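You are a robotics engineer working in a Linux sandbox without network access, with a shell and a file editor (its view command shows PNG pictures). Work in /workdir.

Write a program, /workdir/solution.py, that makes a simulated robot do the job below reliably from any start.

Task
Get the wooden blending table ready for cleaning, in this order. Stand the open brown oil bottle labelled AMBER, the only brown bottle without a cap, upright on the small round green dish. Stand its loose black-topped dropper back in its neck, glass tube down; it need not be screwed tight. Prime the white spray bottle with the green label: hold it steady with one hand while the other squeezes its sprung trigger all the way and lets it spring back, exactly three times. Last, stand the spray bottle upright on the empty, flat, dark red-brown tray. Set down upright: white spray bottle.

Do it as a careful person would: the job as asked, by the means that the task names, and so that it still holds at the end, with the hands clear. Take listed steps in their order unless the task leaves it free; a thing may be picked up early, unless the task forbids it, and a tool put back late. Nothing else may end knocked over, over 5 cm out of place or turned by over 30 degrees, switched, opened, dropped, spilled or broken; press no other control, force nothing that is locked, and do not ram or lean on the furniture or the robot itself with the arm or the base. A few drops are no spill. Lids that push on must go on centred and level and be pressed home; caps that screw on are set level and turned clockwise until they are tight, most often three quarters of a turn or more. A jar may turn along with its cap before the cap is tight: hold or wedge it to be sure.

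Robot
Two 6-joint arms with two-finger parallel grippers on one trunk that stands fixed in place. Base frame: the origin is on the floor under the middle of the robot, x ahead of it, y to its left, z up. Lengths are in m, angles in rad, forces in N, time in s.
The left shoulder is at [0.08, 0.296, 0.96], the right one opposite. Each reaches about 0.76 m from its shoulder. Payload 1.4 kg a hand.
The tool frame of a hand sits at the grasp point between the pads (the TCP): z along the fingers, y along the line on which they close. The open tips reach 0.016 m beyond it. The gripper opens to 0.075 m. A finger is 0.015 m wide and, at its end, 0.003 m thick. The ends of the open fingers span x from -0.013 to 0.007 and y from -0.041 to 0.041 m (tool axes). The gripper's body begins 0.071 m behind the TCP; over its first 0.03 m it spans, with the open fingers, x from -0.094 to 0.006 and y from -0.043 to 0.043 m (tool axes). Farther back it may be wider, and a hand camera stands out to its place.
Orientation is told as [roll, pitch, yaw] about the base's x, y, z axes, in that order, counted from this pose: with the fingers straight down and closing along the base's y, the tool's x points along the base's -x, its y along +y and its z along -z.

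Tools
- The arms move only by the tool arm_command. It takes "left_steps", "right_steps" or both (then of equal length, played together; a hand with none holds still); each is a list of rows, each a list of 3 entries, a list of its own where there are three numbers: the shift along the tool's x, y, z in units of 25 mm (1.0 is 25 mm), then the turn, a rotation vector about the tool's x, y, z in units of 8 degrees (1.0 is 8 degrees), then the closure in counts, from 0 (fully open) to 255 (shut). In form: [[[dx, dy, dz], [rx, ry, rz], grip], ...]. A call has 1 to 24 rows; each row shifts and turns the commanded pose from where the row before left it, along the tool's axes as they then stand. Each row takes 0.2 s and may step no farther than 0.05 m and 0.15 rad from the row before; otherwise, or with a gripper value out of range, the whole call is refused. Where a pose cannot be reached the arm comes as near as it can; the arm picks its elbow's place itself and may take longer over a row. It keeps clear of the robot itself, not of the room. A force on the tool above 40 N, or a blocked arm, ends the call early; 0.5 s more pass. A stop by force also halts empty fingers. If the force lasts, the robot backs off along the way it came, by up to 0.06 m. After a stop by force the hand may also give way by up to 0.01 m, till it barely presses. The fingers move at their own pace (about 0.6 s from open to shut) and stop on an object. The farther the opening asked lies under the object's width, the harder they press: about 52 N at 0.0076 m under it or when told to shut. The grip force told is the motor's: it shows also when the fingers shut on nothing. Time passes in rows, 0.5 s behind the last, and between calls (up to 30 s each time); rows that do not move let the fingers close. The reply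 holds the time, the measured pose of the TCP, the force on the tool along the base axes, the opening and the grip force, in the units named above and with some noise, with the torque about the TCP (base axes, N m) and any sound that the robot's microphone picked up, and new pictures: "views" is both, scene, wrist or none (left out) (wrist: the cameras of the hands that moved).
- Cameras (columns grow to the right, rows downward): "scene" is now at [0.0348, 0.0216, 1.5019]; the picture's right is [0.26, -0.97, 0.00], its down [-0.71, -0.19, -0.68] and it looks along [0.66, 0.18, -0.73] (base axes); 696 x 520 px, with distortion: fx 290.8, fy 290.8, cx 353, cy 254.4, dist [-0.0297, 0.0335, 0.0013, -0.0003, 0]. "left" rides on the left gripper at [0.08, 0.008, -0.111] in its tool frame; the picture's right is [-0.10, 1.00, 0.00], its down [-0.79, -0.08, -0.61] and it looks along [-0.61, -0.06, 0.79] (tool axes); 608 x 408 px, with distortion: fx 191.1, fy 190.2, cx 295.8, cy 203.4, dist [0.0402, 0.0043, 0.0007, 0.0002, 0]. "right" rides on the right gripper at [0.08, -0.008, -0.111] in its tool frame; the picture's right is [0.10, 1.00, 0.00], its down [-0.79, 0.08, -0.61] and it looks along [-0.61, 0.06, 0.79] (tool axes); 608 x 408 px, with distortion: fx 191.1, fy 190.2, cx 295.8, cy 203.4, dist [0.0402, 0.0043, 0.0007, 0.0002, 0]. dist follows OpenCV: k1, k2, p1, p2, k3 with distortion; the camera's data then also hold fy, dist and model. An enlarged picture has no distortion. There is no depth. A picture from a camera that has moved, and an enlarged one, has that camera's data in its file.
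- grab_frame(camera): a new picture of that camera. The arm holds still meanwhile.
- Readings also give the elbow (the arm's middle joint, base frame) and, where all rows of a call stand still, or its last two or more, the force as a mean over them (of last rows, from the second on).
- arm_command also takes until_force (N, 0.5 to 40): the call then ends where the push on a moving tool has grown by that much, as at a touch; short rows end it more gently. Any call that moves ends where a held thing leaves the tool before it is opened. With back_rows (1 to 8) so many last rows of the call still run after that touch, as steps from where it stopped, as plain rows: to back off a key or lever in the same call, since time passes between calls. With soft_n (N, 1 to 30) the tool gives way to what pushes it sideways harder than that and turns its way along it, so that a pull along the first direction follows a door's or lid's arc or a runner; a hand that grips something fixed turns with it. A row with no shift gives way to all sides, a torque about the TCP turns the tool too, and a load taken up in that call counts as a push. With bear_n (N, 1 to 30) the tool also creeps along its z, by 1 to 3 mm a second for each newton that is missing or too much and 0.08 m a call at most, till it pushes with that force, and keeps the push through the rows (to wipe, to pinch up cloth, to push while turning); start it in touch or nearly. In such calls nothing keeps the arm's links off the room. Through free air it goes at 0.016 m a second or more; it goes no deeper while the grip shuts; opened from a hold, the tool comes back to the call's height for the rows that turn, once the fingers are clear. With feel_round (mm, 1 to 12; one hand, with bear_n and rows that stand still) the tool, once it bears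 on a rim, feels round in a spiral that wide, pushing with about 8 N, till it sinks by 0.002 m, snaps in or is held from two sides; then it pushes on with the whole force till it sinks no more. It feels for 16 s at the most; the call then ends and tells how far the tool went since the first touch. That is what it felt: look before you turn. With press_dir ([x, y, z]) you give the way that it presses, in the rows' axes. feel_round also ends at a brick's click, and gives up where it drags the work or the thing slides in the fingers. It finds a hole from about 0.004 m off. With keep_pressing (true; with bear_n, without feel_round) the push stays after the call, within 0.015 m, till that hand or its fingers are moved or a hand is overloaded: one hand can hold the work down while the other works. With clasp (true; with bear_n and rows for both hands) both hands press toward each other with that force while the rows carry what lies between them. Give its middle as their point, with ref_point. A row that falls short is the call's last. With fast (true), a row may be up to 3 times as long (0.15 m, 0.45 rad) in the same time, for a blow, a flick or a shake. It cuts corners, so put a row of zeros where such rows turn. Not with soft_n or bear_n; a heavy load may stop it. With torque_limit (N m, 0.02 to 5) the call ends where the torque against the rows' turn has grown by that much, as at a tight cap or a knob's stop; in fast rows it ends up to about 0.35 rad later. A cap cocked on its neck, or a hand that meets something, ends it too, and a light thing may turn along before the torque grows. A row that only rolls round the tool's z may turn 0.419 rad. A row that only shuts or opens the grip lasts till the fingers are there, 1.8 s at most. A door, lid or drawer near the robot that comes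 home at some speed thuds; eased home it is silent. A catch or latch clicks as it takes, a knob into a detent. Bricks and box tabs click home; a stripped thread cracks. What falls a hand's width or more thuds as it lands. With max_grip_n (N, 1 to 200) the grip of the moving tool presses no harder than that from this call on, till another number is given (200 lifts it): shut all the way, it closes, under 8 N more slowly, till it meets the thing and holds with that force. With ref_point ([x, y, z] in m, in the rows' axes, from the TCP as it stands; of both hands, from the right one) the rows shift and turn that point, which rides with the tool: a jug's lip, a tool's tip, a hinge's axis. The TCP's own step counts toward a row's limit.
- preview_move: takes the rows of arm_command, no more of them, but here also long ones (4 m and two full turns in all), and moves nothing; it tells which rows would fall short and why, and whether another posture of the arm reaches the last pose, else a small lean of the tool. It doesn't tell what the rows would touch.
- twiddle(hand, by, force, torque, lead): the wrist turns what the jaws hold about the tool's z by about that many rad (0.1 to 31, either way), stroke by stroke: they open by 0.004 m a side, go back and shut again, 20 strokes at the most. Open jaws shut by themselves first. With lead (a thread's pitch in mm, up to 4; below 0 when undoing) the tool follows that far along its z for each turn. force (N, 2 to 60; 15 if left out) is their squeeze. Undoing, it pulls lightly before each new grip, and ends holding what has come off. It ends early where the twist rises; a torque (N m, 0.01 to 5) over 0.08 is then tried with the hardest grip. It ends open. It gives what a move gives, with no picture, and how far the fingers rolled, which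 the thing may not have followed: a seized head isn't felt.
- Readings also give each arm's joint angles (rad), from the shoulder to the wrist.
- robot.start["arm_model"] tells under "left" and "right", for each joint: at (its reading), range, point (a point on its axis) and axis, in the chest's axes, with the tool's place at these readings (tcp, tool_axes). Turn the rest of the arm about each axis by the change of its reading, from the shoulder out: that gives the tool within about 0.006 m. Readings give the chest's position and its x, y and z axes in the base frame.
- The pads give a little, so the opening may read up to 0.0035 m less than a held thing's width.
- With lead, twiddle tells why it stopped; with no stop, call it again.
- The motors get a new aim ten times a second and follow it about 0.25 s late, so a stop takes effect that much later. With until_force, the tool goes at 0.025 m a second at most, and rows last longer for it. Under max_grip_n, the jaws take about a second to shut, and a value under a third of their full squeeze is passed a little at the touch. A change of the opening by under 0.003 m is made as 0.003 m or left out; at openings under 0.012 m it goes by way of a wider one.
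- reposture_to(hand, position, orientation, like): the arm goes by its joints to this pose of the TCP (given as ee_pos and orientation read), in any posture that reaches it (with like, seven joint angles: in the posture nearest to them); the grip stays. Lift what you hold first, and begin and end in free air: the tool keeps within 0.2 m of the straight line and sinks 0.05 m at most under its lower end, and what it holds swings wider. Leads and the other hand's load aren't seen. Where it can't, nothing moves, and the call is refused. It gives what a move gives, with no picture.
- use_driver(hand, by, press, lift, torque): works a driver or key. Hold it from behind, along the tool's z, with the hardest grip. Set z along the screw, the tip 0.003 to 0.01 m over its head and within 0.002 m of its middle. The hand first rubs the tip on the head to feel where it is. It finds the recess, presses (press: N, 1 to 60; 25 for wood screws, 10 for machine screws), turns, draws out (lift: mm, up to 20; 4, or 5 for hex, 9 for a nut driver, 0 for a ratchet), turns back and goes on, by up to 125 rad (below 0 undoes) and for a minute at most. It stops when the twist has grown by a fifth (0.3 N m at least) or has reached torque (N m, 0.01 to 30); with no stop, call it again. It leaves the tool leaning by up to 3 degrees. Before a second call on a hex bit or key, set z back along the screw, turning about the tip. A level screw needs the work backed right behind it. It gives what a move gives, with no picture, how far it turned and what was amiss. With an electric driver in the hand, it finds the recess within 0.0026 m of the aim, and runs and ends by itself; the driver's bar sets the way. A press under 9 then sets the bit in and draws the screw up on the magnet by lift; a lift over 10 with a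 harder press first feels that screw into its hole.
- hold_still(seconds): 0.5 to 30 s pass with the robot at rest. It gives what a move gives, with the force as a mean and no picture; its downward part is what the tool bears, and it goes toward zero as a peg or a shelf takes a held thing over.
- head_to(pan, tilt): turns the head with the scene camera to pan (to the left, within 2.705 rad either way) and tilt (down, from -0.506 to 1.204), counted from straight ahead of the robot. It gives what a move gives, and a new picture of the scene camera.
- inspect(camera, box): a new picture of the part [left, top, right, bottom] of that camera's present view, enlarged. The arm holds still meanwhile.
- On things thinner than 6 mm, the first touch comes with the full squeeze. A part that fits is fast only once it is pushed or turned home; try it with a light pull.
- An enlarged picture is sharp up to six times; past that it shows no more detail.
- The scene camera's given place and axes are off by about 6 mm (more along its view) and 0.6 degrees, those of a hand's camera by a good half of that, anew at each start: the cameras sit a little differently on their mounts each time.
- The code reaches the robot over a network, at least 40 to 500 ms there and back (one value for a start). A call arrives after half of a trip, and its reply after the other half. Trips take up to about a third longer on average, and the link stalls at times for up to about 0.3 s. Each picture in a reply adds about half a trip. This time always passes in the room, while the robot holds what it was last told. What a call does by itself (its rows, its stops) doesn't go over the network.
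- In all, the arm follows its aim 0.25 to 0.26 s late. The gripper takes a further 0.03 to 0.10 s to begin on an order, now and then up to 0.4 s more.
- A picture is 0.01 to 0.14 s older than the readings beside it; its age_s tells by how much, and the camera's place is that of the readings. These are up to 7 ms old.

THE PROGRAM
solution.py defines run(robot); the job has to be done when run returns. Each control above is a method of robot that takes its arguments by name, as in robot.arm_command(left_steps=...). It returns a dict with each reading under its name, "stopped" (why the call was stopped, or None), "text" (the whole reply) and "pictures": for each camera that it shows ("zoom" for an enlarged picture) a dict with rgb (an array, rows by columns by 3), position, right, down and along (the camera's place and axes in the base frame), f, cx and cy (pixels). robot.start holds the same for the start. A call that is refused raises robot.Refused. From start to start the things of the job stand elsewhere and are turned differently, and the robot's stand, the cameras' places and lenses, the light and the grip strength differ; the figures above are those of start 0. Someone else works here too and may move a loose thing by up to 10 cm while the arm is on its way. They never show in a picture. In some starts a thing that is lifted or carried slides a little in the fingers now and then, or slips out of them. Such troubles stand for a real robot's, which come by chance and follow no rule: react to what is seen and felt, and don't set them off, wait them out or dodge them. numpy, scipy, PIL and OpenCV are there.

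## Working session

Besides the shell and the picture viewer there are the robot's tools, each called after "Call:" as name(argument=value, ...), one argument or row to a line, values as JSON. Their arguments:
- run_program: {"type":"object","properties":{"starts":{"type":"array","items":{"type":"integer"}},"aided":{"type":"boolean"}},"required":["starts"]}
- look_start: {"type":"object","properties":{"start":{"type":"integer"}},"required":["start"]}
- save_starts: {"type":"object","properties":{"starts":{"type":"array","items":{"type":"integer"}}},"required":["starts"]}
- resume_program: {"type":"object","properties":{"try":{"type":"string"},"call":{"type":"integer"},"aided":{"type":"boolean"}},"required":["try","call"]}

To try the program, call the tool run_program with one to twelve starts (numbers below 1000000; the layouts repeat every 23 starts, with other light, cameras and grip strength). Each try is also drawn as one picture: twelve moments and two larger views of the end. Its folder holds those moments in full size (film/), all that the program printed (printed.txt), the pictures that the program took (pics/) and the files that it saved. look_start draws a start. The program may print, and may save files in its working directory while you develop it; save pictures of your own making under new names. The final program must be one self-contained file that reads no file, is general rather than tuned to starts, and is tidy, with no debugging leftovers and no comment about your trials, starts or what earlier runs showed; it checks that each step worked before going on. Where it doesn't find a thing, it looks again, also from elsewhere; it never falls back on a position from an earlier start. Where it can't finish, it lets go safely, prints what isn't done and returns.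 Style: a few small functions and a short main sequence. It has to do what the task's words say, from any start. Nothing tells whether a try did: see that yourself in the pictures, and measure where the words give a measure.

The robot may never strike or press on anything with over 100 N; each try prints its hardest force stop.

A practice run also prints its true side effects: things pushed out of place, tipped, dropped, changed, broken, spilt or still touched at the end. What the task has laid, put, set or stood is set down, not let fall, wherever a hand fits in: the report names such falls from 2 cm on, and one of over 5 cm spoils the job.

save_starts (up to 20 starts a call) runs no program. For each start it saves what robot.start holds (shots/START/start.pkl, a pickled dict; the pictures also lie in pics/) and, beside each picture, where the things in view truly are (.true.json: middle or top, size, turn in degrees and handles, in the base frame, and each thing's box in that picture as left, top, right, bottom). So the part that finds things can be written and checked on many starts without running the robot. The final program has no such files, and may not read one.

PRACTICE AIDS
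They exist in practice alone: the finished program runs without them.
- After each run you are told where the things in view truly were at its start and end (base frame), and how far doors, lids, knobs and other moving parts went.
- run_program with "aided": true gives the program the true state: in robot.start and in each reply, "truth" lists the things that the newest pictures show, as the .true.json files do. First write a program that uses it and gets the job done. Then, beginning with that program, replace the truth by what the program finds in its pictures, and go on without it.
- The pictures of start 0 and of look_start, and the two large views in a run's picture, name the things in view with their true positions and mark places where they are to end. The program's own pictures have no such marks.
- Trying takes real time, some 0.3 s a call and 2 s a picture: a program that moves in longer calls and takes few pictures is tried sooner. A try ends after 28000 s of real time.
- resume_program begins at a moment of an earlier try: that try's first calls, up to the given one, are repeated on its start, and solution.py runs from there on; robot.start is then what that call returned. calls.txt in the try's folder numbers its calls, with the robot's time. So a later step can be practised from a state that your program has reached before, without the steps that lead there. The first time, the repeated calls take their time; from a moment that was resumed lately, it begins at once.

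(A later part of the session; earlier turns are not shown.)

```bash
cd /workdir; cat src/50_arm* src/60_plan*
```

```text
# ---------------------------------------------------------------- the arms
# A stance is a level-handed pose of the TCP: x, y, z, heading, pitch.

OPEN, SHUT = 0.075, 255
PIVOT = np.array([0, 0, 0.22])  # from where a hand's unread tilt begins to its TCP
FINGER_TIP = np.array([(6, 0, 16), (6, 3, 16), (-9, 0, 16), (-15, 0, 0), (-22, 0, -10), (6, 0, -10), (6, 7.5, -10)]) / 1000
FINGER_ROOT = np.array([(-22, 0, -10), (6, 7.5, -10), (6, 0, -10), (-56, 0, -43), (-80, 0, -58), (6, 23.5, -48),
                        (6, 23.5, -70), (-60, 23.5, -70)]) / 1000
PALM = lattice([-94, -44, 6], [-43, 0, 43], [-71, -98])
WRIST = np.array([(-44, 0, -115, 30), (-44, 0, -160, 38), (-105, 0, -166, 38), (82, 0, -119, 17), (45, 0, -120, 8),
                  (12, 0, -121, 8)]) / 1000


def finger_parts(opening, outward=1):
    """The convex parts of both fingers; the root of the inner one is shorter."""
    parts = [(FINGER_TIP, 1), (FINGER_ROOT, 1), (FINGER_TIP, -1), (np.maximum(FINGER_ROOT, [-1, -1, -0.062]), -1)]
    return [(part + [0, opening / 2, 0]) * [1, side * outward, 1] for part, side in parts]


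def hand_parts(opening):
    return finger_parts(opening) + [PALM]


def hand_balls(opening=OPEN):
    """The hand as balls (x, y, z, radius) in the tool frame."""
    points = np.unique(np.vstack(hand_parts(opening)), axis=0)
    return np.vstack([np.c_[points, np.full(len(points), 0.004)], WRIST])


def pose_at(stance):
    stance = np.asarray(stance)
    return Pose(stance[..., :3], rot(stance[..., 3:4] * UP) @ rot(stance[..., 4:5] * [0, 1, 0]) @ FINGERS_AHEAD)


def stance_of(pose):
    heading = bearing(np.cross(pose.R[:, 1], UP))
    return np.r_[pose.p, heading, np.arctan2(-pose.R[2, 2], pose.R[:, 2] @ level(heading))]


def linkage(base, poses):
    """For many poses: whether the arm reaches them, its strain, and balls along its links."""
    x, y, z = np.moveaxis(poses.R, -1, 0)
    wrist = poses.p - 0.1663 * z - 0.044 * x - base
    out = unit(wrist * [1, 1, 0])
    side = np.cross(UP, out)
    bend, pitch = np.arcsin((z * side).sum(1).clip(-1, 1)), np.arctan2(-z[:, 2], (z * out).sum(1))
    roll, radius = np.arctan2((x * side).sum(1), (y * side).sum(1)), (wrist * out).sum(1)
    far, high = radius - 0.02 - 0.074 * np.cos(pitch), wrist[:, 2] + 0.074 * np.sin(pitch)
    span = np.hypot(far, high)
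    upper = np.arctan2(high, far) + np.arccos(((0.264 ** 2 + span ** 2 - 0.2522 ** 2) / (0.528 * span)).clip(-1, 1))
    elbow_far, elbow_high = 0.264 * np.cos(upper), 0.264 * np.sin(upper)
    flex = pitch + np.arctan2(high - elbow_high, far - elbow_far) - 0.24
    reached = ((span < 0.508) & (span > 0.17) & (radius > 0.07) & (out[:, 0] > 0.1) & (upper < 2.7)
               & (np.abs(flex) < 1.42) & (np.abs(bend) < 1.2) & (np.abs(roll) < 1.95))
    elbow, joint = (base + (0.02 + f)[:, None] * out + h[:, None] * UP for f, h in ((elbow_far, elbow_high), (far, high)))
    links = [elbow + t * (joint - elbow) for t in np.linspace(0, 1, 5)] + [(elbow + base) / 2]
    balls = np.dstack([np.stack(links, 1), np.full((len(span), len(links)), 0.05)])
    return reached, bend ** 2 + 2 * ramp(span, 0.475, 0.51), balls


class Arm:
    """One arm. Its pose is the reading, corrected by what the cameras last showed."""

    def __init__(self, robot, side):
        self.robot, self.side = robot, side
        outward = 1 if side == "left" else -1
        self.base = np.array([0.06, 0.3 * outward, 0.96])
        self.home = np.r_[self.base + 0.2 * level(30 * DEG * outward) + 0.19 * UP, 30 * DEG * outward, 40 * DEG]
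        self.reply, self.grip, self.grasp, self.holding = robot.start, 0, None, 0.0
        self.turn, self.shift, self.shifts = np.eye(3), np.zeros(3), []
        self.command = self.reading

    @property
    def reading(self):
        turn = Rotation.from_euler("xyz", self.reply[self.side + "_orientation"]).as_matrix()
        return Pose(np.array(self.reply[self.side + "_ee_pos"]), turn @ FINGERS_DOWN)

    @property
    def pose(self):
        p, R = self.reading
        return Pose(p + self.shift + R @ (self.turn @ PIVOT - PIVOT), R @ self.turn)

    @property
    def lead(self):
        """How far the command lies ahead of the tool; it grows with the load on the soft joints."""
        return within(self.reading, self.command)

    @property
    def width(self):
        return self.reply[self.side + "_width"]

    @property
    def balls(self):
        """The hand and the links as balls, where they are now."""
        own, pose = hand_balls(self.width), self.pose
        return np.vstack([np.c_[place(pose, own[:, :3]), own[:, 3]], linkage(self.base + self.shift, Pose(pose.p[None], pose.R[None]))[2][0]])

    def send(self, rows, **options):
        self.reply = self.robot.arm_command(**{self.side + "_steps": rows}, **options)
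        astray = self.grip < SHUT and np.linalg.norm(rotvec(self.lead.R)) > 4 * DEG
        if astray or self.reply["stopped"]:  # the command was cut short
            self.command = self.reading
        if self.width < self.holding or "left the tool" in (self.reply["stopped"] or ""):
            self.holding = 0.0
            raise Setback(f"the {self.side} hand has lost its hold")
        if self.reply["stopped"]:
            raise Setback(f"the {self.side} arm was stopped: {self.reply['stopped']}")

    def follow(self, way, step):
        poses = [self.pose] + paced([self.pose] + way, step)
        for first in range(0, len(poses) - 1, 24):
            rows = []
            for last, pose in zip(poses[first:], poses[first + 1:first + 25]):
                shift, turn, axes = pose.p - last.p, pose.R @ last.R.T, self.command.R
                rows.append([(shift @ axes / 0.025).tolist(), (rotvec(turn) @ axes / (8 * DEG)).tolist(), self.grip])
                self.command = Pose(self.command.p + shift, turn @ axes)
            self.send(rows)

    def move(self, goal, step=0.015, near=None):
        """Go straight to goal; with near, correct till the hand rests that near it or something is in its way."""
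        self.follow([goal], step)
        for _ in range(4 if near else 0):
            miss = goal.p - self.pose.p
            if np.linalg.norm(miss) < near:
                return
            self.follow([goal], step)
            if np.linalg.norm(miss) > 0.008 and np.linalg.norm(goal.p - self.pose.p) > 0.75 * np.linalg.norm(miss):
                return self.follow([shifted(self.pose, -miss)], step)

    def ease(self, goal, lead):
        """Go toward goal while the command falls back to the given lead, so that a support takes the load over."""
        rest = riding(self.reading, lead)
        self.move(Pose(goal.p + rest.p - self.command.p, rest.R @ self.command.R.T @ goal.R), step=0.008)

    def jaws(self, opening, force=30):
        """Open or shut the fingers, and tell whether something clicked."""
        self.grip, self.holding = int(round(SHUT * (1 - opening / OPEN))), 0.0
        self.send([[[0, 0, 0], [0, 0, 0], self.grip]], max_grip_n=force)
        return "click" in (self.reply.get("heard") or "")


# ---------------------------------------------------------------- planning
# An obstacle is an upright rounded block: x, y, yaw, half length, half width, rounding, bottom, top.

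BLOCKS = {  # ahead of the middle, half length, half width, rounding, bottom, top
    "bottle": [(0, 0, 0, 0.022, 0, 0.093)],
    "dropper": [(0, 0, 0, 0.018, 0, 0.112)],
    "dish": [(0, 0, 0, 0.03, -0.1, -0.005)],
    "tray": [(0, 0.065, 0.045, 0, -0.1, -0.005)],
    "spray": [(0, 0.022, 0, 0.03, 0, 0.14), (0, 0, 0, 0.026, 0.14, 0.2), (0.01, 0.038, 0, 0.014, 0.2, 0.27)],
}
LOADS = {  # the carried thing as balls
    "bottle": np.array([(0, 0, z, 22) for z in (25, 65)]) / 1000,
    "dropper": np.array([(0, 0, z, 8) for z in (8, 35, 70)]) / 1000,
    "spray": np.array([(x, 0, z, 30) for x in (-22, 22) for z in (32, 70, 110)] + [(x, 0, 245, 25) for x in (-20, 38)]) / 1000,
}

# height on the thing, distance short of its axis, pitch, heading from the thing's x, jaw opening, width when
# held, force, stand-off behind and above, how much the planner dislikes it, and offset along the thing's x.
Grasp = namedtuple("Grasp", "height short pitch heading opening width force back up cost ahead", defaults=[0])
AROUND = np.arange(0, 360, 10) * DEG
BODY = [Grasp(0.065, 0.012, 20 * DEG, h, OPEN, 0.058, 45, 0.095, 0.05, 0) for h in (0, np.pi)]
GRASPS = {
    "bottle": [Grasp(0.056, 0, p * DEG, h, OPEN, 0.043, 20, 0.075, 0.05, (35 - p) / 50)
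               for p in (20, 25, 30, 35) for h in AROUND],
    "dropper": [Grasp(0.076, 0, p * DEG, h, OPEN, 0.027, 20, 0.05, 0.08, (45 - p) / 50)
                for p in (25, 30, 35, 40, 45) for h in AROUND],
    "spray": BODY + [Grasp(0.187, -0.005, 0, h * DEG, 0.056, 0.03, 45, 0.094, 0, 1.5 + 0.7 * (abs(h) > 80))
                     for h in (*range(-90, 91, 15), 180)],
}
LIFT = {"bottle": 0.028, "dropper": 0.112, "spray": 0.044}
HOLDS = [BODY[0]._replace(short=0.015), BODY[1]._replace(short=0.024, cost=0.2)]  # the second keeps clear of the trigger
PINCHES = [Grasp(0.204, 0.003, 10 * DEG, h, OPEN, 0.0505, 60, 0.07, 0, 0, 0.0145) for h in (-np.pi / 2, np.pi / 2)]
TIGHT, ROOMY = 0.014, 0.04
Carry = namedtuple("Carry", "arm kind grasp goal")


def yaw_of(pose):
    return bearing(pose.R[:, 0])


def blocks_of(kind, pose):
    yaw = yaw_of(pose)
    return [(*(pose.p + ahead * level(yaw))[:2], yaw, *size, pose.p[2] + low, pose.p[2] + high)
            for ahead, *size, low, high in BLOCKS[kind]]


def gaps(balls, blocks):
    """The distance from each ball to the nearest block."""
    x, y, z, radius = np.moveaxis(balls, -1, 0)
    least = np.ones_like(x)
    for bx, by, yaw, long, wide, rounding, low, high in blocks:
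        c, s = np.cos(yaw), np.sin(yaw)
        along, across = np.abs((x - bx) * c + (y - by) * s) - long, np.abs((y - by) * c - (x - bx) * s) - wide
        beside, above = np.hypot(along.clip(0), across.clip(0)) - rounding, np.maximum(low - z, z - high)
        least = np.minimum(least, np.hypot(beside.clip(0), above.clip(0)) + np.maximum(beside, above).clip(None, 0))
    return least - radius


def room(arm, stances, blocks, load=None):
    """For each stance, the clearance of arm and load (-1 out of reach) and the arm's strain."""
    poses = pose_at(stances.reshape(-1, 5))
    reached, strain, links = linkage(arm.base + arm.shift, poses)
    own = hand_balls() if load is None else np.vstack([hand_balls(0.05), load])
    hand = np.dstack([poses.p[reached, None] + own[:, :3] @ poses.R[reached].transpose(0, 2, 1),
                      np.tile(own[:, 3], (reached.sum(), 1))])
    floor = (hand[..., 2] - hand[..., 3]).min(1) - TABLE + 0.02
    clear = np.full(len(reached), -1.0)
    clear[reached] = np.minimum(gaps(np.hstack([hand, links[reached]]), blocks).min(1), floor)
    return clear.reshape(stances.shape[:-1]), strain.reshape(stances.shape[:-1])


def sweep(arm, a, b, shares):
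    """Stances from a to b, swinging about the arm's base."""
    def polar(s):
        d = s[..., :2] - arm.base[:2]
        yaw = np.arctan2(d[..., 1], d[..., 0])
        bend = (s[..., 3] - yaw + np.pi) % (2 * np.pi) - np.pi
        return np.stack([yaw, np.hypot(d[..., 0], d[..., 1]), s[..., 2], bend, s[..., 4]], -1)[..., None, :]

    yaw, far, z, bend, pitch = np.moveaxis(polar(a) + shares[:, None] * (polar(b) - polar(a)), -1, 0)
    return np.stack([arm.base[0] + far * np.cos(yaw), arm.base[1] + far * np.sin(yaw), z, yaw + bend, pitch], -1)


def route(arm, a, b, blocks, load=None):
    """The clearance and the stances of a roomy, short way from a to b; a load stays level and at its height."""
    direct = room(arm, sweep(arm, a, b, np.linspace(0.05, 1, 40)), blocks, load)[0].min()
    if direct > ROOMY:
        return direct, [a, b]
    shares, luck = np.linspace(0, 1, 20), np.random.default_rng(0)
    scatter = np.linspace(0, 1.4, 250)[:, None] * ([0.09, 0.09, 0.07, 0.35, 0.15] if load is None else [0.08, 0.08, 0, 0.3, 0])
    vias = sweep(arm, a, b, np.array([0.5])) + luck.normal(size=scatter.shape) * scatter
    ways = np.hstack([sweep(arm, a, vias, shares), sweep(arm, vias, b, shares)])
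    clear = room(arm, ways[:, 2:], blocks, load)[0]
    strides = np.linalg.norm(np.diff(ways[:, 1:], axis=1) * [1, 1, 1, 0.2, 0.2], axis=2)
    costs = (strides * (1 + 40 * np.exp(-clear.clip(-0.03) / 0.015))).sum(1) + 300 * (TIGHT - clear.min(1)).clip(0)
    return clear[costs.argmin()].min(), [a, vias[costs.argmin()], b]


def grasp_stance(grasp, pose):
    heading = yaw_of(pose) + grasp.heading
    return np.r_[place(pose, np.array([grasp.ahead, 0, grasp.height])) - grasp.short * level(heading), heading, grasp.pitch]


def stand_off(grasp, stance):
    """Where the hand waits and looks before it closes in, and where it goes after letting go."""
    heading = stance[..., 3:4]
    return stance + np.concatenate([-grasp.back * np.cos(heading), -grasp.back * np.sin(heading),
                                    0 * heading + grasp.up, 0 * heading, 0 * heading], -1)


def raised(stance, by):
    return stance + np.multiply.outer(by, [0, 0, 1, 0, 0])


def load_of(kind, grasp):
    hand = pose_at(grasp_stance(grasp, standing([0, 0])))
    return np.c_[(LOADS[kind][:, :3] + TABLE * UP - hand.p) @ hand.R, LOADS[kind][:, 3]]


def merit(arm, grasp, stances, blocks, lifts=0.0):
    """How good it is to grasp or let go at each stance: roomy and unstrained; -inf where it can't be done."""
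    off = stand_off(grasp, stances)
    clear, strain = room(arm, np.stack([stances, off, (stances + off) / 2, raised(stances, lifts)], -2), blocks)
    clear = clear.min(-1)
    return np.where(clear > TIGHT, 60 * clear.clip(None, ROOMY) - strain.max(-1), -np.inf)


def put_merits(arm, kind, grasp, goals, blocks):
    """How good each goal is for a thing held with this grasp."""
    feet, headings = np.array([g.p for g in goals]), np.array([yaw_of(g) for g in goals]) + grasp.heading
    ahead = np.c_[np.cos(headings), np.sin(headings), 0 * headings]
    puts = np.c_[feet + grasp.height * UP - grasp.short * ahead, headings, 0 * headings + grasp.pitch]
    merits = merit(arm, grasp, puts, blocks, LIFT[kind] + TABLE - feet[:, 2])
    if kind == "dropper":  # the head and the hand have to see the tube from different sides
        merits -= 4 * ramp(np.abs(np.cross(ahead, unit(feet * [1, 1, 0]))[:, 2]), 0.65, 0.2)
    return merits


def hover(kind, grasp, pose):
    """The stance in which the thing is carried over this pose."""
    return raised(grasp_stance(grasp, pose), LIFT[kind] + TABLE - pose.p[2])


def plan_carry(arms, kind, pose, goals, costs, blocks, target):
    """The best arm, grasp and goal to carry a thing with, or None. target: the blocks of what it goes onto."""
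    options, around = [], blocks + target
    for arm in arms:
        for grasp in GRASPS[kind]:
            pick = grasp_stance(grasp, pose)
            if np.cos(pick[3] - bearing(pick[:3] - arm.base)) > 0.2:
                first = merit(arm, grasp, pick, around, LIFT[kind]) - grasp.cost
                total = first + put_merits(arm, kind, grasp, goals, blocks) - costs if first > -np.inf else np.array([first])
                options += [(total[k], arm, grasp, goals[k]) for k in np.argsort(-total)[:3] if total[k] > -np.inf]
    for _, arm, grasp, goal in sorted(options, key=lambda option: -option[0])[:12]:
        ways = [(arm.home, stand_off(grasp, grasp_stance(grasp, pose)), around + blocks_of(kind, pose)),
                (hover(kind, grasp, pose), hover(kind, grasp, goal), blocks, load_of(kind, grasp)),
                (stand_off(grasp, grasp_stance(grasp, goal)), arm.home, around + blocks_of(kind, goal))]
        if all(route(arm, *way)[0] > TIGHT for way in ways):
            return Carry(arm, kind, grasp, goal)
    return None


def priming_merits(arms, poses, blocks):
    """For each pose of the spray bottle, the merit of the best way to prime it, and that way."""
    def merits_of(arm, grasp):
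        return merit(arm, grasp, np.array([grasp_stance(grasp, pose) for pose in poses]), blocks) - grasp.cost

    ways = [(holder, hold, squeezer, pinch) for holder, squeezer in (arms, arms[::-1]) for hold in HOLDS for pinch in PINCHES
            if np.sin(hold.heading - pinch.heading) * squeezer.base[1] > 0]
    merits = [merits_of(*way[:2]) + merits_of(*way[2:]) for way in ways]
    return np.max(merits, 0), [ways[k] for k in np.argmax(merits, 0)]
```

```bash
cd /workdir; cat src/65_bench* src/70_moves*
```

```text
# ---------------------------------------------------------------- cameras and what they have shown

WOOD = (190, 135, 86)
BALL = turned((700, -700), (1000, 0), (700, 700))[::4]
FOUND = {"spray": 0.5, "dropper": 0.5, "bottle": 0.42, "dish": 0.6, "tray": 0.55}  # the least quality of a fit
HIDDEN_BY = {"spray": [], "dropper": ["spray"], "bottle": ["spray", "dropper"], "dish": ["spray", "bottle"], "tray": ["spray"]}


class Camera:
    """The scene camera, or the camera of an arm, whose pose it corrects."""

    def __init__(self, robot, arms, arm=None):
        self.robot, self.arms, self.arm = robot, arms, arm
        self.name = arm.side if arm else "scene"
        self.woods, self.offset = [], np.zeros(3)
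        if arm:
            self.find_mount(View(robot.start["pictures"][self.name]))

    def find_mount(self, view):
        """Measure by the open fingers in its picture how far the camera sits from its told place."""
        hand = seen = self.arm.reading
        sight = Sight(view, np.array((wood_colour(view) or [WOOD])[0]), [place(hand, PALM)])
        fingers = [("steel", part) for part in finger_parts(self.arm.width, np.sign(self.arm.base[1]))]
        for _ in range(2):
            seen, quality = fit([sight], fingers, hand, spread_of(0.006, 0.006), seen)
        if quality > 0.35:
            self.offset = (hand.p - seen.p) @ hand.R

    def look(self, picture=None):
        """Take a picture and square it with the room."""
        self.picture = picture or self.robot.grab_frame(camera=self.name)["pictures"][self.name]
        told = View(self.picture)
        self.woods += wood_colour(told)
        hands = [place(self.arm.reading, part - self.offset) for part in hand_parts(self.arm.width)] if self.arm else []
        self.turn = squaring(told, uncovered(told, hands))
        if self.arm:
            self.arm.turn = self.arm.reading.R.T @ self.turn @ self.arm.reading.R
        return self.sight(self.picture)

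    def view(self, picture):
        if not self.arm:
            return View(picture, self.turn)
        mount = picture["position"] - place(self.arm.reading, -self.offset)
        return View(picture, self.turn, self.arm.pose.p + self.turn @ mount - picture["position"])

    def sight(self, picture, covers=()):
        own = [place(arm.pose, part) for arm in self.arms for part in hand_parts(arm.width)]
        if not self.arm:
            own += [ball[:3] + ball[3] * BALL for arm in self.arms for ball in arm.balls if ball[3] > 0.01]
        return Sight(self.view(picture), np.median(self.woods or [WOOD], 0), own + list(covers))

    def zoom(self, points, margin, covers=()):
        """An enlarged sight of these points and a margin round them."""
        view = self.view(self.picture)
        pixels = view.pixels(np.vstack([points + margin * side * axis for axis in view.axes[:2] for side in (1, -1)]))
        low, high = pixels.min(0).clip(0, view.size), pixels.max(0).clip(0, view.size)
        half = max(((high - low) / view.size).max(), 1 / 6) * view.size / 2
        middle = ((low + high) / 2).clip(half, view.size - half)
        box = [int(v) for v in np.r_[middle - half, middle + half]]
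        return self.sight(self.robot.inspect(camera=self.name, box=box)["pictures"]["zoom"], covers)


def cloud_of(kind, pose):
    return place(pose, np.vstack([cloud for _, cloud in SHAPES[kind]]))


def spread_of(across, up, tilt=0.001, yaw=0.001):
    return np.array([across, across, up, tilt, tilt, yaw])


def locate(sight, kind, guess, reach, up=0.0003, yaws=(0,)):
    """Pose and quality of an upright thing near guess: within reach on the level, about up in height, at these turns."""
    shape = SHAPES[kind]
    ray = unit(place(guess, middle_of(shape)) - sight.view.position)
    depths = np.linspace(-reach, reach, 7) if up > 0.001 else [0]
    starts = [slide(sight, shape, Pose(guess.p + d * ray, rot(UP * yaw) @ guess.R), reach) for yaw in yaws for d in depths]
    found = []
    for _, start in sorted(starts, key=lambda s: -s[0])[:4]:
        spread = spread_of(reach, up, yaw=0.2 if kind in YAWS and up < 0.001 else 0.001)
        pose, quality = fit([sight], shape, Pose(guess.p, start.R), spread, start)
        found.append((pose, (quality + slide(sight, shape, pose, 0.002)[0]) / 2))
    return max(found, key=lambda f: f[1] + 0.3 * shown(sight, kind, f[0]))


def shown(sight, kind, pose):
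    """The share of a thing that nothing known hides in this sight."""
    return sight.shows(sight.view.pixels(cloud_of(kind, pose))).mean()


class Bench:
    """The robot, and what it knows of the table and of the job."""

    def __init__(self, robot):
        self.robot = robot
        self.arms = [Arm(robot, side) for side in ("left", "right")]
        self.scene = Camera(robot, self.arms)
        self.cameras = {arm: Camera(robot, self.arms, arm) for arm in self.arms}
        self.things, self.seen, self.clutter, self.edge, self.load = {}, set(), [], 0.0, None
        self.placed, self.seated, self.strokes, self.clearings, self.tried = {}, False, 0, 0, []

    def blocks(self, *without):
        return self.clutter + [b for kind, pose in self.things.items() if kind not in without for b in blocks_of(kind, pose)]

    def close_up(self, camera, kind, pose, margin):
        """An enlarged sight of a thing, without what is carried, stands on it or, for the head, before it."""
        def hides(where):
            return apart(where, pose) < 0.04 or camera is self.scene and np.hypot(*where.p[:2]) < np.hypot(*pose.p[:2])

        before = [(other, where) for other, where in self.things.items() if other in HIDDEN_BY[kind] and hides(where)]
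        before += [(self.load.kind, self.load.pose)] if self.load else []
        return camera.zoom(cloud_of(kind, pose), margin, [place(where, part) for other, where in before for _, part in SHAPES[other]])

    def find(self, camera, sight, kind):
        """Look for a thing, first where it was; it is forgotten if that place is in view and empty."""
        last, hidden = self.things.pop(kind, None), False
        if last:
            close = self.close_up(camera, kind, last, 0.03)
            pose, quality = locate(close, kind, last, 0.02)
            hidden = shown(close, kind, last) < 0.5
            if quality > (0.55 if kind == "spray" else 0.35 if apart(pose, last) < 0.015 else FOUND[kind]):
                self.things[kind] = pose
                return True
        for guess in map(standing, candidates(sight, kind) + ([last.p] if last else [])):
            close = self.close_up(camera, kind, guess, 0.04)
            pose, quality = locate(close, kind, guess, 0.035, yaws=YAWS.get(kind, [0]))
            under_dropper = "dropper" in self.things and apart(self.things["dropper"], pose) < 0.015
            if quality > FOUND[kind] and (kind != "bottle" or under_dropper or not capped(close, pose)):
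                self.things[kind] = pose
                return True
        if hidden:
            self.things[kind] = last
        return False

    def survey(self, kinds=tuple(HIDDEN_BY)):
        sight = self.scene.look(self.robot.head_to(pan=0.05, tilt=0.8)["pictures"]["scene"])
        self.seen = self.seen - set(kinds) | {kind for kind in kinds if self.find(self.scene, sight, kind)}
        if len(kinds) > 1:
            self.edge = front_edge(sight)
            self.clutter = clutter(sight, self.edge, self.things)


# ---------------------------------------------------------------- handling

SEAT = {"dish": 0.004, "bottle": 0.020, "tray": 0.004}  # from a target's foot up to the foot of what it bears
CAGE = 0.036  # an opening that leaves the dropper's collar loose between the pads


def legs(bench, arm, goal, without=(), load=None):
    """The stances on the way to goal, round the things and the other arm; with a load, in short legs."""
    others = [(x, y, 0, 0, 0, r, z - r, z + r) for other in bench.arms if other is not arm for x, y, z, r in other.balls[::2]]
    here, blocks = stance_of(arm.pose), bench.blocks(*without) + others
    clear, stances = route(arm, here, goal, blocks, load)
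    if clear < min(0.002, room(arm, here, blocks, load)[0] - 0.002):
        raise Setback(f"the {arm.side} arm has no clear way")
    for a, b in zip(stances, stances[1:]):
        way = sweep(arm, a, b, np.linspace(0.05, 1, 20))
        yield from np.array_split(way, 1 if load is None else 1 + int(np.linalg.norm((way[-1] - way[0]) * [12, 12, 0, 3.5, 0])))


def travel(bench, arm, goal):
    for leg in legs(bench, arm, goal):
        arm.follow(list(map(pose_at, leg)), 0.04)


def leave_start(arm):
    arm.follow([pose_at([0.22, arm.pose.p[1], 1.12, 0, 50 * DEG]), pose_at(arm.home)], 0.04)


def confirm(bench, kind):
    """Check with the scene camera, unless the arms hide it, that a thing still stands where it stood."""
    known = bench.things[kind]
    close = bench.close_up(bench.scene, kind, known, 0.03)
    if kind in bench.seen and shown(close, kind, known) > 0.5:
        seen, quality = locate(close, kind, known, 0.012)
        if quality < 0.3 or apart(seen, known) > 0.008:
            raise Setback(f"the {kind} has been moved")


def sight_in(bench, arm, kind, reach):
    """Correct the arm's pose by where its camera shows a thing of the table."""
    camera, known = bench.cameras[arm], bench.things[kind]
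    camera.look()
    seen, quality = locate(bench.close_up(camera, kind, known, reach), kind, known, reach, up=0.015)
    if quality < 0.25 or np.linalg.norm(seen.p - known.p) > reach + 0.012:
        raise Setback(f"the {kind} is not in front of the hand")
    arm.shift = arm.shift + known.p - seen.p


def close_in(bench, arm, kind, grasp, stance):
    """Bring the open fingers to a stance at a thing, looking twice; the tall spray bottle is best seen from afar."""
    arm.jaws(grasp.opening)
    travel(bench, arm, stand_off(grasp, stance))
    arm.grasp = grasp
    confirm(bench, kind)
    sight_in(bench, arm, kind, 0.032)
    arm.move(pose_at(stand_off(grasp, stance)), near=0.004)
    if kind != "spray":
        arm.move(pose_at(stance), near=0.003)
    sight_in(bench, arm, kind, 0.012)
    arm.shifts.append(arm.shift)
    if kind == "spray":  # line up once more just before the tips pass the trigger
        arm.move(pose_at(0.62 * stance + 0.38 * stand_off(grasp, stance)), near=0.002)
    arm.move(pose_at(stance), near=0.002)
    if np.linalg.norm(arm.pose.p - stance[:3]) > 0.009:
        raise Setback(f"the {arm.side} hand did not get to the {kind}")


def take_hold(bench, arm, kind, grasp):
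    close_in(bench, arm, kind, grasp, grasp_stance(grasp, bench.things[kind]))
    arm.jaws(0, grasp.force)
    if abs(arm.width - grasp.width) > 0.007:
        raise Setback(f"the fingers did not get the {kind}")
    arm.holding = arm.width - 0.004 if kind == "spray" else 0.005


def let_go(bench, arm):
    """Open the fingers, draw back the way they came, and go home."""
    if arm.grasp:
        arm.jaws(arm.grasp.opening)
        arm.move(pose_at(stand_off(arm.grasp, stance_of(arm.pose))))
    arm.grasp = bench.load = None
    travel(bench, arm, arm.home)
    arm.shift = np.median(arm.shifts or [np.zeros(3)], 0)


class Load:
    """A thing in a hand."""

    def __init__(self, bench, arm, kind, grasp):
        self.bench, self.arm, self.kind, self.grasp = bench, arm, kind, grasp
        self.source, bench.load = bench.things.pop(kind), self
        self.local = self.as_picked = within(arm.pose, self.source)
        self.unloaded, self.range_error, self.backdrop = arm.lead, 0.0, None
        seen = kind == "spray" and self.seen_by_head(0.01)
        if seen:
            self.range_error = (seen.p[2] - self.source.p[2]) / self.ray[2]

    @property
    def pose(self):
        return riding(self.arm.pose, self.local)

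    @property
    def ray(self):
        return unit(place(self.pose, middle_of(SHAPES[self.kind])) - self.bench.scene.picture["position"])

    @property
    def sunk(self):
        """How far the thing hangs under the height at which it is carried."""
        return TABLE + LIFT[self.kind] - self.pose.p[2]

    def hand_for(self, goal):
        return riding(goal, within(self.pose, self.arm.pose))

    def move(self, goal, **options):
        self.arm.move(self.hand_for(goal), **options)

    def lift(self):
        """Take the weight up little by little, so that the thing stays upright, then raise it."""
        start = self.pose
        for _ in range(15):
            if self.pose.p[2] < start.p[2] + 0.006:
                self.move(shifted(start, 0.012 * UP))
        self.move(Pose(np.r_[start.p[:2], TABLE + LIFT[self.kind]], start.R), near=0.004)

    def carry_over(self, goal, target):
        """Carry the thing over goal, and see before each leg whether it has slid down in the fingers."""
        for leg in legs(self.bench, self.arm, hover(self.kind, self.grasp, goal), [target], load_of(self.kind, self.grasp)):
            self.sight(None, 0.03)
            if self.sunk > 0.012:
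                self.lift()
            leg[:, 2] = self.arm.pose.p[2] + self.sunk
            self.arm.follow(list(map(pose_at, leg)), 0.02)

    def sight_by_hand(self, target, reach):
        """Measure where the bottle or dropper sits in the fingers and where it is over its target."""
        bench, camera, shape = self.bench, self.bench.cameras[self.arm], SHAPES[self.kind]
        if target:
            sight_in(bench, self.arm, target, reach)
        else:
            camera.look()
        close = camera.zoom(cloud_of(self.kind, self.pose), 0.02)
        picked, spread = riding(self.arm.pose, self.as_picked), spread_of(0.004, 0.02, 0.025)
        pose, quality = fit([close], shape, picked, spread, slide(close, shape, self.pose, 0.018)[1])
        if target == "bottle":
            side = bench.scene.zoom(place(pose, np.outer([-0.02, 0.06], UP)), 0.015)
            pose, quality = fit([close], shape, picked, spread, pose, [(side, tube_line(side, self.backdrop, pose, 0.01))])
        if quality > 0.3:
            self.local = within(self.arm.pose, pose)

    def seen_by_head(self, reach):
        """The pose of the spray bottle in the scene picture, its distance judged by its size; None if it is unclear."""
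        close = self.bench.scene.zoom(cloud_of("spray", self.pose), reach + 0.01)
        seen = locate(close, "spray", self.pose, reach)[0]
        for _ in range(2):
            seen, quality = fit([close], SHAPES["spray"], self.pose, spread_of(0.03, 0.03, 0.03, 0.2), seen)
        return shifted(seen, -self.range_error * self.ray) if quality > 0.55 else None

    def sight_by_head(self, reach):
        """Measure where the spray bottle is and how it hangs in the fingers."""
        self.bench.cameras[self.arm].look()
        seen, grasped = self.seen_by_head(reach), self.grasp.height * UP
        if seen:
            self.arm.shift = self.arm.shift + (place(seen, grasped) - place(self.pose, grasped)) * [1, 1, 0]
            self.local = within(self.arm.pose, seen)

    def sight(self, target, reach):
        if self.kind == "spray":
            self.sight_by_head(reach)
        else:
            self.sight_by_hand(target, reach)

    def align(self, goal, target, above, near):
        """Bring the thing to stand square over goal."""
        for reach in (0.03, 0.01, 0.01, 0.01):
            self.sight(target, reach)
            if reach < 0.03 and apart(self.pose, goal) < near:
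                return
            self.move(shifted(goal, above * UP), near=0.0012)

    def lower(self, goal):
        """Go down till something bears the thing."""
        self.move(shifted(goal, 0.006 * UP), step=0.008, near=0.004)
        self.arm.ease(self.hand_for(shifted(goal, -0.005 * UP)), self.unloaded)
        rest = self.pose
        self.local = within(self.arm.pose, Pose(np.r_[rest.p[:2], goal.p[2]], rest.R))
        if rest.p[2] > goal.p[2] + (0.014 if self.kind == "spray" else 0.008):
            raise Setback(f"the {self.kind} came to rest too high")

    def thread(self, goal):
        """Picture the space over the neck without the tube, then lead the tube down till the collar is at the rim."""
        above = self.pose
        self.move(shifted(above, 0.045 * UP))
        self.backdrop = self.bench.scene.zoom(place(goal, np.outer([0.06, 0.14], UP)), 0.02)
        self.move(above, near=0.004)
        self.align(goal, "bottle", 0.08, 0.0012)
        for height in (0.073, 0.066, 0.06, 0.052, 0.035, 0.02):
            self.move(shifted(goal, height * UP), step=0.008)
            if self.pose.p[2] > goal.p[2] + height + 0.007:
                raise Setback("the tube missed the neck")
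        self.move(shifted(goal, 0.0095 * UP), step=0.008, near=0.001)

    def set_down(self, goal, target):
        """Carry the thing over goal and lower it there; the fingers stay shut."""
        self.carry_over(goal, target)
        if target:
            confirm(self.bench, target)
        if target == "bottle":
            self.thread(goal)
        else:
            self.align(goal, target, 0.018, 0.003 if target else 0.008)
            self.lower(goal)
        if target == "tray":
            self.sight(target, 0.015)
            if apart(self.pose, goal) > 0.011 or lean(self.pose) > 5 * DEG:
                raise Setback("the spray bottle is not in the middle of the tray")
        self.bench.things[self.kind], self.bench.load = goal, None


def collar_down(bench, arm):
    """Whether the hand's camera shows the dropper upright, with its collar down over the neck."""
    sight_in(bench, arm, "bottle", 0.006)
    seat = shifted(bench.things["bottle"], SEAT["bottle"] * UP)
    close = bench.cameras[arm].zoom(cloud_of("dropper", seat), 0.02)
    pose, quality = fit([close], SHAPES["dropper"], seat, spread_of(0.002, 0.002, 0.03))
    return quality > 0.6 and lean(pose) < 5 * DEG and pose.p[2] < seat.p[2] + 0.005


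def settle(bench, arm, stance):
    """Leave the collar loose on the rim and nudge it from both sides till it sinks over the neck."""
    arm.jaws(CAGE)
    middle, ahead = pose_at(raised(stance, 0.004)), level(stance[3])
    for _ in range(8):
        bench.seated = collar_down(bench, arm)
        if bench.seated:
            return
        for along, aside in ((-3, -8), (3, -8), (3, 8), (-3, 8), (0, 0)):
            arm.move(shifted(middle, (along * ahead + aside * middle.R[:, 1]) / 1000), step=0.006, near=0.002)
```

```bash
cd /workdir; cat src/80_main*; cat dev/hook.py
```

```text
# ---------------------------------------------------------------- choosing where things go

def seats(bench, target):
    """The poses in which a thing may stand on or in its target, and what each costs."""
    askew = np.tile(np.arange(-15, 16, 5), 2) * DEG if target == "tray" else 0 * AROUND
    turns = askew + np.repeat([0, np.pi], 7) if target == "tray" else AROUND
    foot, axes = bench.things[target]
    return [Pose(foot + SEAT[target] * UP, axes @ rot(UP * turn)) for turn in turns], 3 * np.abs(askew)


def hidden_place(bench):
    """A point of the table that the spray bottle hides from the head."""
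    return bench.things["spray"].p * [1.4, 1.4, 1]


def shadow(bench):
    """A block for whatever may stand behind the spray bottle, as long as a thing is missing."""
    if len(bench.things) == len(SHAPES) or "spray" not in bench.things:
        return []
    foot = bench.things["spray"].p
    return [(*(foot + 0.28 * level(bearing(foot)))[:2], bearing(foot), 0.17, 0.02, 0.02, TABLE, TABLE + 0.11)]


def free_spots(bench, kind):
    """Poses on the bare table, well away from its edge and from the other things."""
    blocks, radius = bench.blocks(kind) + shadow(bench), 0.075 if kind == "spray" else 0.05
    points = [(x, y) for x in np.arange(bench.edge + 0.07, 0.62, 0.03) for y in np.arange(-0.24, 0.25, 0.03)
              if gaps(np.array([(x, y, TABLE + z, radius) for z in (-0.02, 0.05)]), blocks).min() > 0]
    return [standing(point, yaw) for point in points for yaw in YAWS.get(kind, AROUND)]


def plan_move(bench, kind, goals, costs, target=None):
    onto = blocks_of(target, bench.things[target]) if target else []
    blocks = bench.blocks(kind, target) + (shadow(bench) if kind == "spray" else [])
    return plan_carry(bench.arms, kind, bench.things[kind], goals, costs, blocks, onto)


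def onward_merits(bench, poses):
    """For each pose of the spray bottle, how well it can be taken from there to the tray."""
    blocks, best = bench.blocks("spray", "tray"), np.full(len(poses), -np.inf)
    for arm in bench.arms:
        for grasp in GRASPS["spray"]:
            put = put_merits(arm, "spray", grasp, seats(bench, "tray")[0], blocks).max()
            if put > -np.inf:
                best = np.maximum(best, put + put_merits(arm, "spray", grasp, poses, blocks) - grasp.cost)
    return best


def times_tried(bench, pose):
    """How often the spray bottle has stood like this when it was in the way or was to be primed."""
    return sum(apart(pose, tried) < 0.05 for tried in bench.tried)


def nearness(poses, a, b):
    """For each pose, 1 if it stands on the line from a to b, down to 0 at some distance from it."""
    points, way = np.array([pose.p - a for pose in poses])[:, :2], (b - a)[:2]
    share = (points @ way / (way @ way + 1e-9)).clip(0, 1)
    return ramp(np.linalg.norm(points - share[:, None] * way, axis=1), 0.24, 0.06)


# ---------------------------------------------------------------- the steps

LUCK = np.random.default_rng(0)  # varies the side from which the dropper is tried again


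def new_seat(load, target):
    """Find the target again and choose a seat on it that suits the grasp, or None."""
    bench = load.bench
    bench.survey([target])
    if target not in bench.seen:
        load.carry_over(load.source, target)
        bench.survey([target])
    if target not in bench.things:
        return None
    goals, costs = seats(bench, target)
    merits = put_merits(load.arm, load.kind, load.grasp, goals, bench.blocks(target)) - costs
    merits += (target == "bottle") * LUCK.random(len(goals))
    return goals[merits.argmax()] if merits.max() > -np.inf else None


def carry(bench, plan, target=None):
    """Take a thing to its goal; if that can't be done, put it back."""
    if not plan:
        raise Setback("there is no way to reach and carry the thing")
    arm, kind, grasp, goal = plan
    take_hold(bench, arm, kind, grasp)
    load = Load(bench, arm, kind, grasp)
    patience = 9 if kind == "dropper" else 4
    for attempt in range(patience + 3):
        try:
            load.lift()
            if attempt and target:
                goal = new_seat(load, target)
            if not goal or attempt >= patience:
                goal, target = load.source, None
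            load.set_down(goal, target)
            break
        except Setback as trouble:
            if not arm.holding:
                raise
            print(trouble)
    if target == "bottle":
        settle(bench, arm, grasp_stance(grasp, goal))
    let_go(bench, arm)


def clear_away(bench, kind):
    """Stand the spray bottle where it neither hides nor hinders the other things, least of all this one."""
    where = {other: bench.things[other].p if other in bench.things else hidden_place(bench) for other in SHAPES}
    spots = free_spots(bench, "spray")
    costs = 8 * np.max([nearness(spots, 0 * UP, where[other]) for other in ("bottle", "dish", "dropper")], 0)
    for other in {kind, "dropper"}:
        ends = np.array([where[other], where["dish"]])
        base = min((arm.base for arm in bench.arms), key=lambda base: np.linalg.norm(ends - base, axis=1).max())
        lines = [ends, (base, ends[0]), (base, ends[1])]
        costs += (10 if other == kind else 5) * np.max([nearness(spots, *line) for line in lines], 0)
    bench.tried.append(bench.things["spray"])
    costs += 8 * np.array([times_tried(bench, spot) for spot in spots])
    costs -= 0.3 * priming_merits(bench.arms, spots, bench.blocks("spray"))[0].clip(-1)
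    carry(bench, plan_move(bench, "spray", spots, costs))
    bench.clearings += 1


def restand_spray(bench):
    """Stand the spray bottle where both hands can prime it and from where it can go to the tray."""
    spots = free_spots(bench, "spray")
    merits = np.array([-2 * apart(spot, bench.things["spray"]) - times_tried(bench, spot) for spot in spots])
    if bench.strokes < 3:
        merits += priming_merits(bench.arms, spots, bench.blocks("spray"))[0]
    keep = np.argsort(-merits)[:400 if bench.strokes < 3 else None]
    spots, merits = [spots[k] for k in keep], merits[keep]
    if "tray" in bench.things:
        merits += 0.5 * onward_merits(bench, spots).clip(-4)
    carry(bench, plan_move(bench, "spray", spots, -merits))


def search(bench, kind):
    """Look for a thing with the hands' cameras."""
    for arm in bench.arms:
        for heading in (-30 * DEG * np.sign(arm.base[1]), 0):
            travel(bench, arm, np.r_[arm.base + 0.24 * level(heading) + 0.19 * UP, heading, 40 * DEG])
            found = bench.find(bench.cameras[arm], bench.cameras[arm].look(), kind)
            travel(bench, arm, arm.home)
            if found:
                return
    raise Setback(f"the {kind} is not to be seen")


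def bring(bench, kind, target):
    """Put a thing onto or into its target, or else do what must come before that."""
    missing = [other for other in (SHAPES if kind == "bottle" else (kind, target)) if other not in bench.things]
    may_clear = kind != "spray" and "spray" in bench.things and bench.clearings < 3
    if missing and may_clear and not bench.clearings:
        return clear_away(bench, kind)
    for other in missing:
        search(bench, other)
    plan = plan_move(bench, kind, *seats(bench, target), target)
    if plan:
        carry(bench, plan, target)
    elif may_clear:
        clear_away(bench, kind)
    elif kind == "spray":
        restand_spray(bench)
    else:
        spots = free_spots(bench, kind)
        costs = np.array([10 * (abs(spot.p[1]) + apart(spot, bench.things[target])) for spot in spots])
        carry(bench, plan_move(bench, kind, spots, costs))


def seat_dropper(bench):
    if not placed(bench, "dropper", "bottle"):
        return bring(bench, "dropper", "bottle")
    goals, blocks = seats(bench, "bottle")[0], bench.blocks("dropper", "bottle")
    grasp = next(grasp for grasp in GRASPS["dropper"] if grasp.pitch > 32 * DEG)
    merits = np.array([put_merits(arm, "dropper", grasp, goals, blocks) + 2 * LUCK.random(len(goals)) for arm in bench.arms])
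    if merits.max() == -np.inf:
        raise Setback("the dropper is out of reach")
    side, k = np.unravel_index(merits.argmax(), merits.shape)
    arm, stance = bench.arms[side], grasp_stance(grasp, goals[k])
    close_in(bench, arm, "bottle", grasp, raised(stance, 0.004))
    settle(bench, arm, stance)
    let_go(bench, arm)


def prime(bench):
    """One hand holds the body while the other pinches the trigger against the collar and lets it spring back."""
    if "spray" not in bench.things:
        search(bench, "spray")
    (merit_here,), (way,) = priming_merits(bench.arms, [bench.things["spray"]], bench.blocks("spray"))
    if merit_here < 1.3 or times_tried(bench, bench.things["spray"]) > 1:
        return restand_spray(bench)
    bench.tried.append(bench.things["spray"])
    holder, hold, squeezer, pinch = way
    take_hold(bench, holder, "spray", hold)
    close_in(bench, squeezer, "spray", pinch, grasp_stance(pinch, bench.things["spray"]))
    while bench.strokes < 3:
        full = squeezer.jaws(0, pinch.force) or abs(squeezer.width - pinch.width) < 0.002
        if not (squeezer.jaws(OPEN) or full):
            raise Setback("the trigger did not go all the way")
        bench.strokes += 1
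    let_go(bench, squeezer)
    let_go(bench, holder)


def placed(bench, kind, target):
    """Whether a thing stood on or in its target when both were last seen."""
    if kind in bench.things and target in bench.things:
        local = within(bench.things[target], bench.things[kind])
        base = place(local, SHAPES["spray"][0][1][:48])
        bench.placed[kind] = (np.abs(base[:, :2]) < [0.069, 0.049]).all() if target == "tray" else np.hypot(*local.p[:2]) < 0.021
    return bench.placed.get(kind, False)


def withdraw(bench):
    """Open the hands, the higher one first, and take them clear of the table."""
    for arm in sorted(bench.arms, key=lambda arm: -arm.pose.p[2]):
        for _ in range(2):
            try:
                if arm.grasp or np.linalg.norm(arm.pose.p - arm.home[:3]) > 0.06:
                    let_go(bench, arm)
                break
            except Setback as trouble:
                print(trouble)


TURNS = 16
STEPS = [
    ("stand the bottle on the dish", lambda b: placed(b, "bottle", "dish"), lambda b: bring(b, "bottle", "dish")),
    ("stand the dropper in the neck", lambda b: placed(b, "dropper", "bottle") and b.seated, seat_dropper),
    ("prime the spray bottle", lambda b: b.strokes == 3, prime),
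    ("stand the spray bottle on the tray", lambda b: placed(b, "spray", "tray"), lambda b: bring(b, "spray", "tray")),
]


def run(robot):
    bench = Bench(robot)
    for arm in bench.arms:
        leave_start(arm)
    for turns_left in range(TURNS, -1, -1):
        bench.survey()
        to_do = [(name, act) for name, done, act in STEPS if not done(bench)]
        if not to_do or not turns_left:
            break
        try:
            to_do[0][1](bench)
        except Setback as trouble:
            print(trouble)
            withdraw(bench)
    print("Not done: " + "; ".join(name for name, _ in to_do) if to_do else "Done.")


# ================= DEV HOOK
import pickle, time as _time
np.set_printoptions(precision=3, suppress=True, linewidth=170)
LOG = []; TRUTH = {}; _KEY = {'dropper bottle':'bottle','card dish':'dish','dropper cap':'dropper','trigger bottle of glass cleaner':'spray','card tray':'tray'}
_HALF = dict(bottle=.0465, dish=.005, dropper=.055, spray=.135, tray=.006)
class Spy:
    def __init__(s, robot): s.robot = robot; s.start = robot.start; s.Refused = robot.Refused; s.n = 0; s.t = 0; s.note(robot.start)
    def note(s, r):
        s.t = r.get('time_s', s.t)
        if r.get('pictures'):
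            new = {}
            for t in r.get('truth', []) or []:
                k = 'trigger' if t['name'] == 'spray bottle trigger' else _KEY.get(t['name'])
                if k: new.setdefault(k, []).append(t)
            TRUTH.update(new)
            for P in r['pictures'].values(): P['call'] = s.n
    def __getattr__(s, name):
        def call(**k):
            r = getattr(s.robot, name)(**k); s.n += 1; s.note(r)
            if name == 'arm_command':
                side = 'left' if 'left_steps' in k else 'right'
                LOG.append(dict(what='cmd', n=s.n, side=side, rows=k.get(side+'_steps'), r={a:b for a,b in r.items() if a not in ('pictures','truth')}))
                pass
            if r.get('stopped') or r.get('heard'): say('TEXT', r.get('heard'), r.get('stopped'))
            return r
        return call
def true_of(k, p):
    return min(TRUTH.get(k) or [dict(centre=[np.nan]*3, yaw=0, tilt=0)], key=lambda t: np.linalg.norm(np.array(t['centre'])-p))
def off(k, pose):
    t = true_of(k, pose.p)
    return f"-true {((place(pose, _HALF[k]*UP)-t['centre'])*1000).round(1)} lean {lean(pose)/DEG:.1f}/{t['tilt']}" + (f" yaw {yaw_of(pose)/DEG:.0f}/{t['yaw']%360-180:.0f}" if k in YAWS else '')
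OUT = open('log.txt', 'w')
def say(*a): print(f'#{SPY.n} t{SPY.t:.0f}', *a, flush=True, file=OUT)
_vinit = View.__init__
def _v(self, picture, turn=np.eye(3), shift=np.zeros(3)):
    _vinit(self, picture, turn, shift); self.args = (picture, turn, shift)
View.__init__ = _v
_sinit = Sight.__init__
def _s(self, view, wood, covers=()):
    _sinit(self, view, wood, covers); self.args = (view.args, wood, list(covers))
Sight.__init__ = _s
def _plain(p): return None if p is None else (p.p, p.R)
_locate = locate; _fit = fit; _DEPTH = [0]
def _kind(shape): return next((k for k, v in SHAPES.items() if v is shape), '?')
def locate(sight, kind, guess, reach, **k):
    _DEPTH[0] += 1; pose, q = _locate(sight, kind, guess, reach, **k); _DEPTH[0] -= 1
    LOG.append(dict(what='locate', n=SPY.n, sights=[sight.args], kind=kind, guess=_plain(guess), reach=reach, k=k, pose=_plain(pose), q=q, truth=dict(TRUTH)))
    say(f'  locate {kind} q{q:.2f} -guess', ((pose.p-guess.p)*1000).round(1), off(kind, pose))
    return pose, q
def fit(sights, shape, guess, spread, start=None, lines=()):
    pose, q = _fit(sights, shape, guess, spread, start, lines)
    if not _DEPTH[0]:
        kind = _kind(shape)
        LOG.append(dict(what='fit', n=SPY.n, sights=[s.args for s in sights], kind=kind, guess=_plain(guess), spread=spread, start=_plain(start), lines=[(s.args, l) for s, l in lines], pose=_plain(pose), q=q, truth=dict(TRUTH)))
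        say(f'  fit {kind} q{q:.2f} -guess', ((pose.p-guess.p)*1000).round(1), off(kind, pose))
    return pose, q
_lower = Load.lower
def _l(self, goal):
    say('lower from', ((self.pose.p-goal.p)*1000).round(1))
    try: _lower(self, goal)
    finally: say('lowered to', ((self.pose.p-goal.p)*1000).round(1))
Load.lower = _l
_jaws = Arm.jaws
def _j(self, opening, force=30):
    heard = _jaws(self, opening, force)
    if force == PINCHES[0].force or getattr(self, 'pinched', 0):
        self.pinched = force == PINCHES[0].force
        if 'truth' in self.robot.start:
            self.robot.grab_frame(camera=self.side); t = true_of('spray', self.pose.p)
            say('PINCH', self.width, TRUTH.get('trigger', [{}])[0].get('now'), t['centre'], t['tilt'], t['yaw'])
    if opening == 0: say('shut', self.side, self.width, self.reply[self.side+'_gripper_force'], 'shift', (self.shift*1000).round(1), 'turn', (rotvec(self.turn)/DEG).round(1))
    return heard
Arm.jaws = _j
_tube = tube_line
def tube_line(sight, back, pose, reach):
    r = _tube(sight, back, pose, reach); d = ((r[1]-sight.view.pixels(place(pose, r[0])))*r[2]).sum(1)
    say('  tube px', d[[0,-1]].round(1), 'sure', r[3].mean().round(2)); return r
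_sight = Load.sight
def _ls(self, target, reach):
    _sight(self, target, reach)
    if target:
        a, b = true_of(self.kind, self.pose.p), true_of(target, self.pose.p)
        est = place(self.pose, _HALF[self.kind]*UP) - self.bench.things[target].p - _HALF[target]*UP
        say('REL est', (est*1000).round(1), 'err', ((est-np.array(a['centre'])+b['centre'])*1000).round(1))
Load.sight = _ls
_carry = carry
def carry(bench, plan, target=None):
    if plan: say('PLAN', plan.kind, '->', target, plan.arm.side, f'z{plan.grasp.height} p{plan.grasp.pitch/DEG:.0f} h{(yaw_of(bench.things[plan.kind])+plan.grasp.heading)/DEG:.0f}->{(yaw_of(plan.goal)+plan.grasp.heading)/DEG:.0f}', bench.things[plan.kind].p[:2], plan.goal.p[:2])
    _carry(bench, plan, target)
_survey = Bench.survey
def _sv(self, *a):
    _survey(self, *a); say('SURVEY', 'unseen', [k for k in SHAPES if k not in self.seen], 'gone', [k for k in SHAPES if k not in self.things], 'edge', round(self.edge, 3), 'clutter', len(self.clutter))
    LOG.append(dict(what='state', n=SPY.n, things={k: _plain(p) for k, p in self.things.items()}, clutter=self.clutter, edge=self.edge, truth=dict(TRUTH)))
Bench.survey = _sv
_cd = collar_down
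def collar_down(bench, arm):
    r = _cd(bench, arm); p = bench.things['bottle'].p; a, b = true_of('dropper', p), true_of('bottle', p)
    say('COLLAR', r, 'true', ((np.array(a['centre']) - b['centre']) * 1000).round(), a['tilt'], b['tilt']); return r
_si = sight_in
def sight_in(bench, arm, kind, reach):
    _si(bench, arm, kind, reach)
    if reach > .02: say('HAND', arm.side, 'shift', (arm.shift*1000).round(1), 'turn', (rotvec(arm.turn)/DEG).round(1))
_fm = Camera.find_mount
def _m(self, view):
    _DEPTH[0] += 1; _fm(self, view); _DEPTH[0] -= 1; say('MOUNT', self.name, (self.offset*1000).round(1))
Camera.find_mount = _m
_init = Setback.__init__
def _sb(self, *a):
    _init(self, *a); say('SETBACK', *a)
Setback.__init__ = _sb
_run = run
def run(robot):
    global SPY
    SPY = Spy(robot)
    try: _run(SPY)
    except Exception:
        import traceback; print(traceback.format_exc()[-900:])
    finally:
        pickle.dump(LOG, open('log.pkl', 'wb'))
TURNS = 12
```

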